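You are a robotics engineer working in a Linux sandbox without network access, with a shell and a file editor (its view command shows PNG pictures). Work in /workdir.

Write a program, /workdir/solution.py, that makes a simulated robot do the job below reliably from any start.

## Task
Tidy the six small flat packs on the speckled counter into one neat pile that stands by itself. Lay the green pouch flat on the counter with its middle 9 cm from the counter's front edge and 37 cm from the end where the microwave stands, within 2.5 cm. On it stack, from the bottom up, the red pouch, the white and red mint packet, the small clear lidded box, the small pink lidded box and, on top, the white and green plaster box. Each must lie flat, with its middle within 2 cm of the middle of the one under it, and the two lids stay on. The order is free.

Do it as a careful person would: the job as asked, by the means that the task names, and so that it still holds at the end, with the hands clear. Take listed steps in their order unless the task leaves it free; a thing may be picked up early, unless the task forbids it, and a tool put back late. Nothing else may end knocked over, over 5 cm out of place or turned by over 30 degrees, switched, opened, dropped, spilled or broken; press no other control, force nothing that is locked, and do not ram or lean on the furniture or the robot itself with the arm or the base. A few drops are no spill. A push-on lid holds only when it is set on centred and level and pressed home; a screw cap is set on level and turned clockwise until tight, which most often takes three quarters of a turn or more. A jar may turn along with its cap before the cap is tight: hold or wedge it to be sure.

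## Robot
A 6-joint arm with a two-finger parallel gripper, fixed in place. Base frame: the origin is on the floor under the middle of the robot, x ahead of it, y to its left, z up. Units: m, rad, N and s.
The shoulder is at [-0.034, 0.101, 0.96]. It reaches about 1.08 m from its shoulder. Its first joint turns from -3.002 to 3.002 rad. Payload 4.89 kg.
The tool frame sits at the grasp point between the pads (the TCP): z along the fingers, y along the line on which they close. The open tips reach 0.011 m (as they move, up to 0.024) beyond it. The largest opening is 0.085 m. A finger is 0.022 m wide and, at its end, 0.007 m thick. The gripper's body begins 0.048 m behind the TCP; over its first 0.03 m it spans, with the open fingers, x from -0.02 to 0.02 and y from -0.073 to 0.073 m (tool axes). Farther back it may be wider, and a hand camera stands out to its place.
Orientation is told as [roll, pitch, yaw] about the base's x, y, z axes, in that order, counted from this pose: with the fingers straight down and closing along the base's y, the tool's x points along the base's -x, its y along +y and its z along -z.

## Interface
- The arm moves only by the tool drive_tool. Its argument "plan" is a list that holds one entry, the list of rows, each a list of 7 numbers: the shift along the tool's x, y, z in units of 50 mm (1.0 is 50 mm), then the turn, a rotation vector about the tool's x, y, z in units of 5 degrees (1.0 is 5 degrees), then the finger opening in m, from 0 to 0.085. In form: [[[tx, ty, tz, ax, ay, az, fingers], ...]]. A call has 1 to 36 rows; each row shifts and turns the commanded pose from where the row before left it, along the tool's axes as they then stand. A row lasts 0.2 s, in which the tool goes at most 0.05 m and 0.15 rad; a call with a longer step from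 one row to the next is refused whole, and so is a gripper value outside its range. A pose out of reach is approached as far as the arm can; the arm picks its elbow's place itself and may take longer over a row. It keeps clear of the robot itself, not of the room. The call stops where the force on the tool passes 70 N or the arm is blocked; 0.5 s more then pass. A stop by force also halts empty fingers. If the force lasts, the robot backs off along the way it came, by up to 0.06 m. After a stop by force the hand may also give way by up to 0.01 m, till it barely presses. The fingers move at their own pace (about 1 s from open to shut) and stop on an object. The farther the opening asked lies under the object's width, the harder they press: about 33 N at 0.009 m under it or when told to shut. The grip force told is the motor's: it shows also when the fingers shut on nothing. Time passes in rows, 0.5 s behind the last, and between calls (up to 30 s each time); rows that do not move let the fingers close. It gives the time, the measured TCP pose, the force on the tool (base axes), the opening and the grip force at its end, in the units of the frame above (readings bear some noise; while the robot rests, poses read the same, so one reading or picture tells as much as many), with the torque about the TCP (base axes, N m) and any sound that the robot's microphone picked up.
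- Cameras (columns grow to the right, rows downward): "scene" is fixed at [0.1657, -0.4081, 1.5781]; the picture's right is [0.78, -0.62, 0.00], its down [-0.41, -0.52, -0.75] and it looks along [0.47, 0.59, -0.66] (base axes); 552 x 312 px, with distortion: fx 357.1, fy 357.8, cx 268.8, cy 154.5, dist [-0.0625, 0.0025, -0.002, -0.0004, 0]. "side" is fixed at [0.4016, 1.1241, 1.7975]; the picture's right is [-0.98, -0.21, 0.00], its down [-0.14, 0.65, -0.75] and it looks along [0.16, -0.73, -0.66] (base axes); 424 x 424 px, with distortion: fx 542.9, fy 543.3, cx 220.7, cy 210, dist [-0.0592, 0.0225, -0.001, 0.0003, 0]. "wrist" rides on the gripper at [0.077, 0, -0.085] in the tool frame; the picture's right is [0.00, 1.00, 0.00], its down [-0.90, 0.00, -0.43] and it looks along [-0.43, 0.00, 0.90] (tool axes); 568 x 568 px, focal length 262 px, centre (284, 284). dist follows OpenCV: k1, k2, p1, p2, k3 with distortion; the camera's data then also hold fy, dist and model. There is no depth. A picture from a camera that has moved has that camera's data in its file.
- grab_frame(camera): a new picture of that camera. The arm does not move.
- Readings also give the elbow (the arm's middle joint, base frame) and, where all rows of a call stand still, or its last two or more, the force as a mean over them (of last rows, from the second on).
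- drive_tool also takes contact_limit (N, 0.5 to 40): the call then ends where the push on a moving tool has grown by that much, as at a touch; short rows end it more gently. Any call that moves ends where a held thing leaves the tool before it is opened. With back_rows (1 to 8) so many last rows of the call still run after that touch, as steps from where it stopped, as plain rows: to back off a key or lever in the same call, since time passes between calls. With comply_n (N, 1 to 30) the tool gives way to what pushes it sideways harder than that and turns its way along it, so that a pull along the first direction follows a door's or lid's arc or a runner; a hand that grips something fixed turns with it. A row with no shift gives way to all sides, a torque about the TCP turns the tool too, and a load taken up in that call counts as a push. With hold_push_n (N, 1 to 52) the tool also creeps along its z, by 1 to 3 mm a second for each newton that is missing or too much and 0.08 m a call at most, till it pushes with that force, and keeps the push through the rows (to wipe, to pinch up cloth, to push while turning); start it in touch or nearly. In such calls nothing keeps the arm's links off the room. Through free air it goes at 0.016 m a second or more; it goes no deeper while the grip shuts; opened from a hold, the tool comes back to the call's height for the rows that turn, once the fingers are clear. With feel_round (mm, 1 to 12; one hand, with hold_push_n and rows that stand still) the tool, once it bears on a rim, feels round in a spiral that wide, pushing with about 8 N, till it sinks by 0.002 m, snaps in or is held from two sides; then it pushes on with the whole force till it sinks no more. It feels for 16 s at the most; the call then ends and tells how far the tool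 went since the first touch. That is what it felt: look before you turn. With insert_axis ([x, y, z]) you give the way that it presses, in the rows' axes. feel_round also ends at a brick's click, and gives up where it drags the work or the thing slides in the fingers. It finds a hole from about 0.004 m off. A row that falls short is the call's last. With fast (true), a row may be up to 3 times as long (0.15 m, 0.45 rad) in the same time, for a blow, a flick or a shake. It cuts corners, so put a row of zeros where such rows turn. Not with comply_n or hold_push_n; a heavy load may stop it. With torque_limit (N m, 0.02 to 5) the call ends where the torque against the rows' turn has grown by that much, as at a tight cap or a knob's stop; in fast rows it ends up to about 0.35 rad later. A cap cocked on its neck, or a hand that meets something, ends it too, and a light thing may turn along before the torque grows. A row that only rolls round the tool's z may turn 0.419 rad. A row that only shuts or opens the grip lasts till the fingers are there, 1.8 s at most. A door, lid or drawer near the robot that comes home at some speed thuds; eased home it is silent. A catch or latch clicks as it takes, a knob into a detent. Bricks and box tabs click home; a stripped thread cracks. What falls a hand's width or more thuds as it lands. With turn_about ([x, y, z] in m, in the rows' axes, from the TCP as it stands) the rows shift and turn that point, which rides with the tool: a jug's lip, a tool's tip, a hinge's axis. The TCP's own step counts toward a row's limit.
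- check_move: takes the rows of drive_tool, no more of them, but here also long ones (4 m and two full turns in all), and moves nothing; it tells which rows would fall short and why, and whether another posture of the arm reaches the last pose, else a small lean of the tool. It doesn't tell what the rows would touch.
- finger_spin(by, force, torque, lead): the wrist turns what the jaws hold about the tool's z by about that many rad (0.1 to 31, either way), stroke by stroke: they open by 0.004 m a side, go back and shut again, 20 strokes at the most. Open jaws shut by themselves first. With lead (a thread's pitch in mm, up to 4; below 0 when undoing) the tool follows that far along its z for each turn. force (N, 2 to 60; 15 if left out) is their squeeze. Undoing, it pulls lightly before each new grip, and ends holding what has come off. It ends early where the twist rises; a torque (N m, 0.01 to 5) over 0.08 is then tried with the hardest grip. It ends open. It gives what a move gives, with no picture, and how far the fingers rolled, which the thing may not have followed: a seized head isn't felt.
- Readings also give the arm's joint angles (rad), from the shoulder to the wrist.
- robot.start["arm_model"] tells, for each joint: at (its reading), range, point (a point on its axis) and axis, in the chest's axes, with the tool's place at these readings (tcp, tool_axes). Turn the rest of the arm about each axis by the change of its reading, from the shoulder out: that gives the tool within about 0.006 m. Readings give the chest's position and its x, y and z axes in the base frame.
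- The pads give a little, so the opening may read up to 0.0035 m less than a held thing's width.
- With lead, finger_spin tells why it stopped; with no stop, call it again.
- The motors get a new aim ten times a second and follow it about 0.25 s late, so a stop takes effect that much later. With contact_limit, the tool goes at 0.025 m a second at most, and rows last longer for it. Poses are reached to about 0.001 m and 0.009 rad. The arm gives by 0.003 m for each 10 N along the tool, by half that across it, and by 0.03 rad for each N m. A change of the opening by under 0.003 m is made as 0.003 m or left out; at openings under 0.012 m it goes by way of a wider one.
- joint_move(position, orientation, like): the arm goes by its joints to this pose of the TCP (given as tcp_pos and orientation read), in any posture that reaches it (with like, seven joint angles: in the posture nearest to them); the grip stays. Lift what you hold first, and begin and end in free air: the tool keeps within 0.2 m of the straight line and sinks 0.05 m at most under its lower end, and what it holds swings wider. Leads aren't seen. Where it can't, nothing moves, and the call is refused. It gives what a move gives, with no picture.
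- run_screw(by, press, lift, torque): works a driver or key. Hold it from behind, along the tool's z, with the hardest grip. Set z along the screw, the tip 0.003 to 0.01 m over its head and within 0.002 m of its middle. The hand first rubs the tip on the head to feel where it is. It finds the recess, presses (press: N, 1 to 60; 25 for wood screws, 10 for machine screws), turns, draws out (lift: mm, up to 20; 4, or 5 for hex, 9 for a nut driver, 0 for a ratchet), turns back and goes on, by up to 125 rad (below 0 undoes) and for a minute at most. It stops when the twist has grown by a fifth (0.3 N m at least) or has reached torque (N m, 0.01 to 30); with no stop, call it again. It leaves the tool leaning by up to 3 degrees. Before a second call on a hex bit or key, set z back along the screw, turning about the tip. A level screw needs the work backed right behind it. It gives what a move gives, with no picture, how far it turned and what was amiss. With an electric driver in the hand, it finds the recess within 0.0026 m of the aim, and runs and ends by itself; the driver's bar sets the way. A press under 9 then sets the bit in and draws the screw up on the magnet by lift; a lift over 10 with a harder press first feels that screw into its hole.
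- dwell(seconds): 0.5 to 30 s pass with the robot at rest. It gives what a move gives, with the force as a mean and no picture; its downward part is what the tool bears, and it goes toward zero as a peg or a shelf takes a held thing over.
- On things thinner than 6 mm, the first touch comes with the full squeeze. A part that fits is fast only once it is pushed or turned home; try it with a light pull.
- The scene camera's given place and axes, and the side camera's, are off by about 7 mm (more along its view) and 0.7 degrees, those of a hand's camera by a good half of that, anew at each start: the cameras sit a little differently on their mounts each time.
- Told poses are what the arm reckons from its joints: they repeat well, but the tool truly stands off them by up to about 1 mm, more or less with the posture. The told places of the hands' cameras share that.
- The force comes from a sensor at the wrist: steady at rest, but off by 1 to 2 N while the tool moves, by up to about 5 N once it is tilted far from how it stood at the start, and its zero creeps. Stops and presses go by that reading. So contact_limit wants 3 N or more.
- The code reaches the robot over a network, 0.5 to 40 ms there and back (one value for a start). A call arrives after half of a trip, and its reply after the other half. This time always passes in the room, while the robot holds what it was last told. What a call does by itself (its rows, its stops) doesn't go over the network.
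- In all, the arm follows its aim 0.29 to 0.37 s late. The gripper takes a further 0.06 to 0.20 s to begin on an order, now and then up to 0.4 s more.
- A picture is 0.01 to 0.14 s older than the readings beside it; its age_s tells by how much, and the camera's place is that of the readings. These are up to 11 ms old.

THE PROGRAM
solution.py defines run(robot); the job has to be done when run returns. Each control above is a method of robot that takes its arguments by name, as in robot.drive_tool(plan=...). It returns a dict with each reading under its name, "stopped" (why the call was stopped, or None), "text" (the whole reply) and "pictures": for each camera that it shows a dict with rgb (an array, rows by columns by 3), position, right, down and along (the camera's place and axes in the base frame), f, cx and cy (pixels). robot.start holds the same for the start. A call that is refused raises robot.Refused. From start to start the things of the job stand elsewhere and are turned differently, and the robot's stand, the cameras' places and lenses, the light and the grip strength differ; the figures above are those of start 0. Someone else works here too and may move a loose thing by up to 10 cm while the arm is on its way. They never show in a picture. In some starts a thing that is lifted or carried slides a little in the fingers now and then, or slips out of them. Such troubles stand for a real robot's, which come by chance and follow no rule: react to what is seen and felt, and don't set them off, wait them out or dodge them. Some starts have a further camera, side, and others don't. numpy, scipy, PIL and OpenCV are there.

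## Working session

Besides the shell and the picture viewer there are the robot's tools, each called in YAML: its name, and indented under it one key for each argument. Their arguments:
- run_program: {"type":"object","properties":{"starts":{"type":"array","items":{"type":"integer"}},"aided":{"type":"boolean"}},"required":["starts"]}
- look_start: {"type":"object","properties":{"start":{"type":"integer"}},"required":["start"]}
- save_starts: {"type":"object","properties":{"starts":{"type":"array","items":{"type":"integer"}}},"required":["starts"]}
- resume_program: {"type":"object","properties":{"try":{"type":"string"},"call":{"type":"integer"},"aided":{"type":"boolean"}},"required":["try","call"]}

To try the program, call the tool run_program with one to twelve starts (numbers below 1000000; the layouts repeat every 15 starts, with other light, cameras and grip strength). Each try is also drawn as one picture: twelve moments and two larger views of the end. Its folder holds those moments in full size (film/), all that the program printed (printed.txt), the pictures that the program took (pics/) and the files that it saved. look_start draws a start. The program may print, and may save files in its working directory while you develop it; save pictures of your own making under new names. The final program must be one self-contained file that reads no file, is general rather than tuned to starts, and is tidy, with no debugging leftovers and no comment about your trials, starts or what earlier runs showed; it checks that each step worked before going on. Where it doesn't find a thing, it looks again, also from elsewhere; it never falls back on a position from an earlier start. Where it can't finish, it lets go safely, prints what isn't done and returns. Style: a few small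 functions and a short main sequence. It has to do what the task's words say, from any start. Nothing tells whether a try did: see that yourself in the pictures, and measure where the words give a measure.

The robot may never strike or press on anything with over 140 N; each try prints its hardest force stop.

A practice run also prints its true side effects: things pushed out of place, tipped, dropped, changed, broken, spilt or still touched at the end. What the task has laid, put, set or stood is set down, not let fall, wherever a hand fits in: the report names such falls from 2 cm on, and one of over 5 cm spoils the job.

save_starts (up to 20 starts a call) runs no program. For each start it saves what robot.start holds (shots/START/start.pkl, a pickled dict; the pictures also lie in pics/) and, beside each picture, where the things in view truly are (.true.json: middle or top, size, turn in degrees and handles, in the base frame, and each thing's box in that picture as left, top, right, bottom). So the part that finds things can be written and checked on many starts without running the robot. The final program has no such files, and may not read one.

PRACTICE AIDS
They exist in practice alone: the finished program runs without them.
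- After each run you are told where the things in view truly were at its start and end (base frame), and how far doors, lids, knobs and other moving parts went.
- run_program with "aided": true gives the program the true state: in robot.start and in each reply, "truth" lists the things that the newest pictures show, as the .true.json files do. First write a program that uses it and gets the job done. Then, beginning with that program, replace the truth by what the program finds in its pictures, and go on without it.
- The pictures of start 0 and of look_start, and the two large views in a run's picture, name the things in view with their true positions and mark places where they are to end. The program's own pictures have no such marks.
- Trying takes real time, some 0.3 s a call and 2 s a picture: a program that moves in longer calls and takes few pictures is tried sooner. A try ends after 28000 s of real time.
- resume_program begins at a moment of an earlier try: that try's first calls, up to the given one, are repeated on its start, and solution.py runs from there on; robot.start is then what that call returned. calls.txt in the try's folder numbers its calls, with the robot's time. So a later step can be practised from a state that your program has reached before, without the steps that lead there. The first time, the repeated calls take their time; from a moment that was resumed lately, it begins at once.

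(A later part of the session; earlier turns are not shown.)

View /workdir/v/ends037.png

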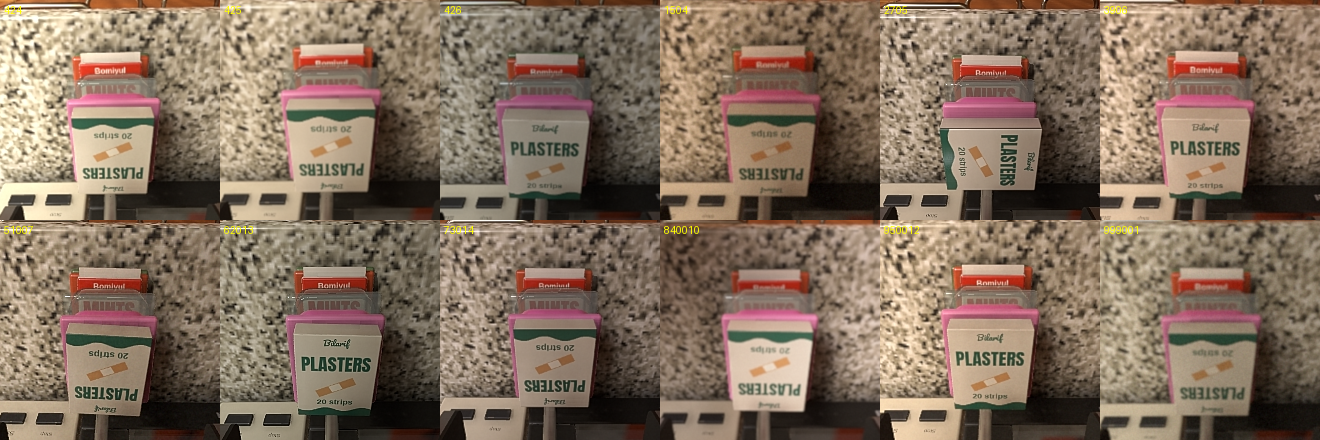

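View /workdir/v/seq62013.png

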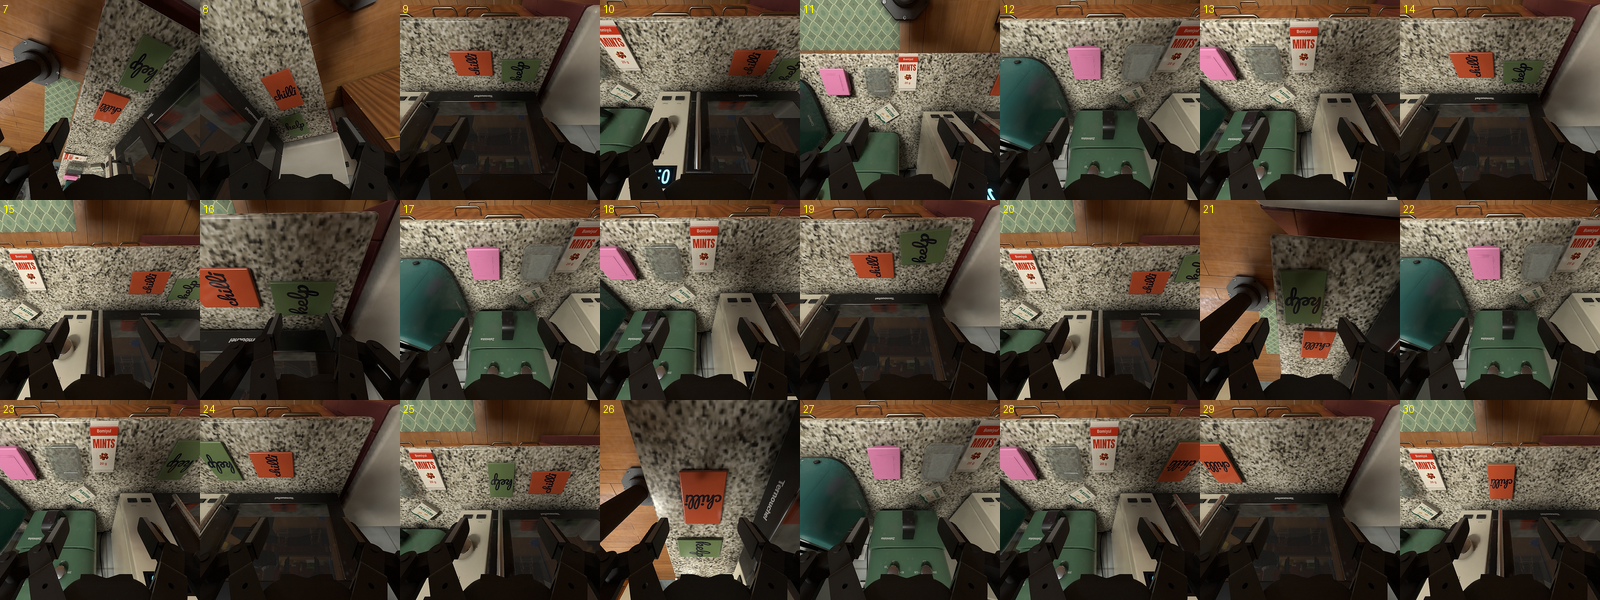

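View /workdir/v/seq73014.png

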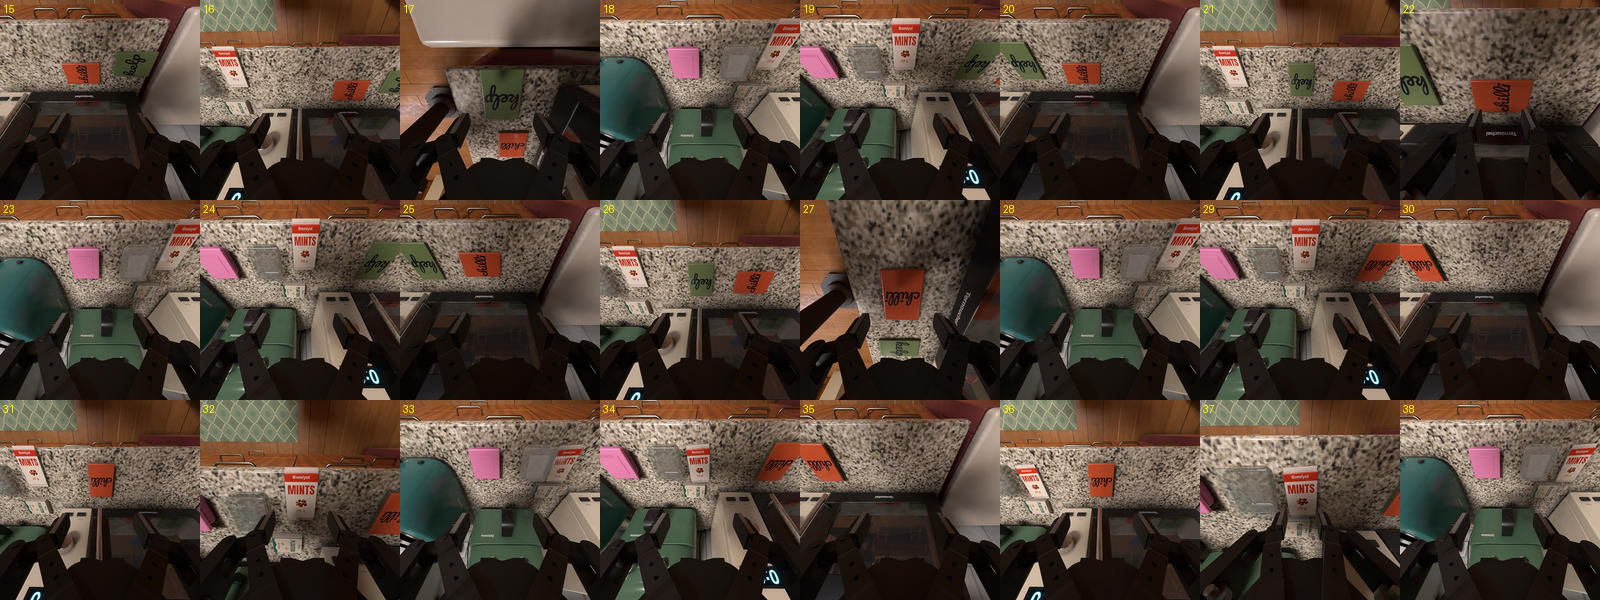

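View /workdir/v/seq999001.png

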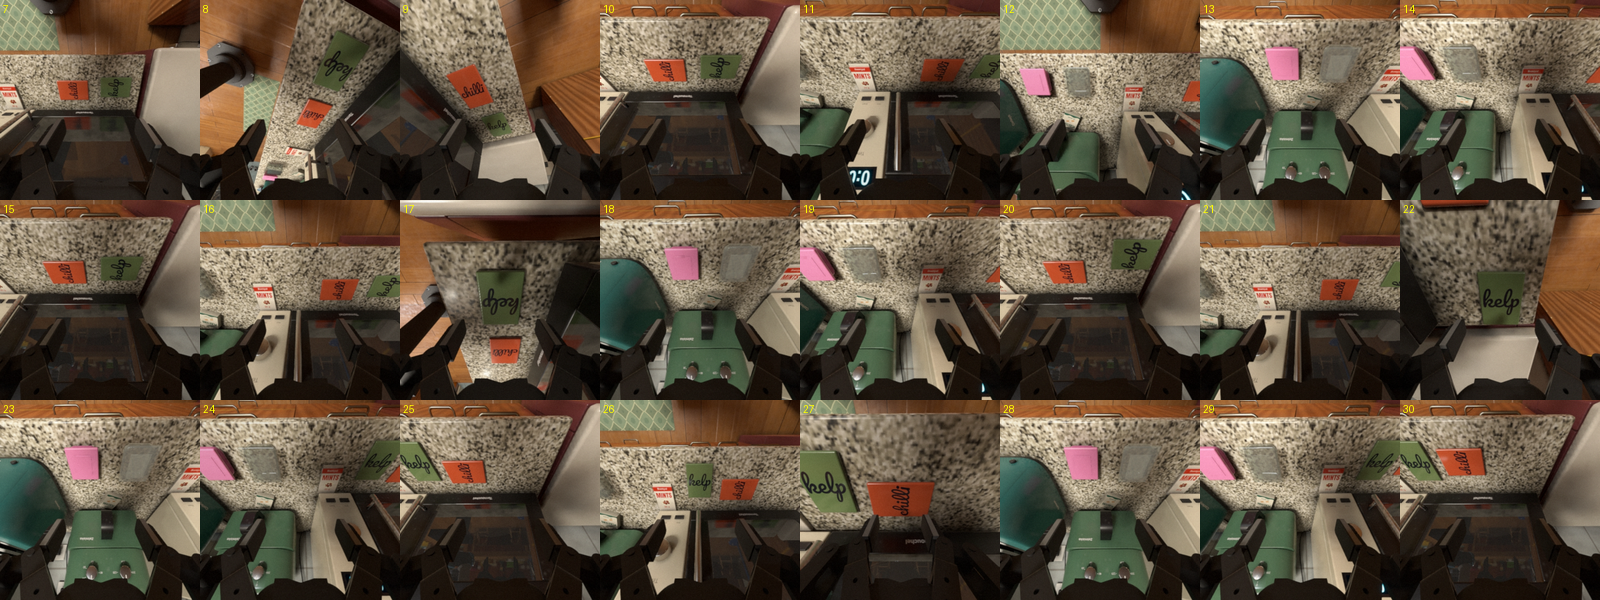

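```bash
cd /workdir && cmp solution.py runs/037_start999001/solution.py && cmp solution.py runs/036_start412/solution.py && echo "final file = tested file"; grep -n '^import\|^from\|print(' solution.py; grep -c 'Looking again' runs/03[67]_*/printed.txt | grep -v ':0'; grep -l 'slipped\|left the tool' runs/03[67]_*/printed.txt | wc -l
```

```text
final file = tested file
14:from collections import namedtuple
15:from itertools import combinations, dropwhile, islice, product
17:import cv2
18:import numpy as np
19:from scipy.optimize import least_squares
20:from scipy.spatial.transform import Rotation
21:from scipy.stats import siegelslopes
782:            print(f"Looking again: {setback}")
930:            print(f"Looking again: {setback}")
939:        print("Not done. Still to be stacked:", ", ".join(pack.name for pack in left))
941:        print("The pile is complete.")
runs/036_start414/printed.txt:1
runs/036_start420/printed.txt:1
runs/037_start1504/printed.txt:1
runs/037_start2705/printed.txt:1
runs/037_start425/printed.txt:1
runs/037_start62013/printed.txt:2
runs/037_start73014/printed.txt:1
runs/037_start950012/printed.txt:1
runs/037_start999001/printed.txt:1
7
```

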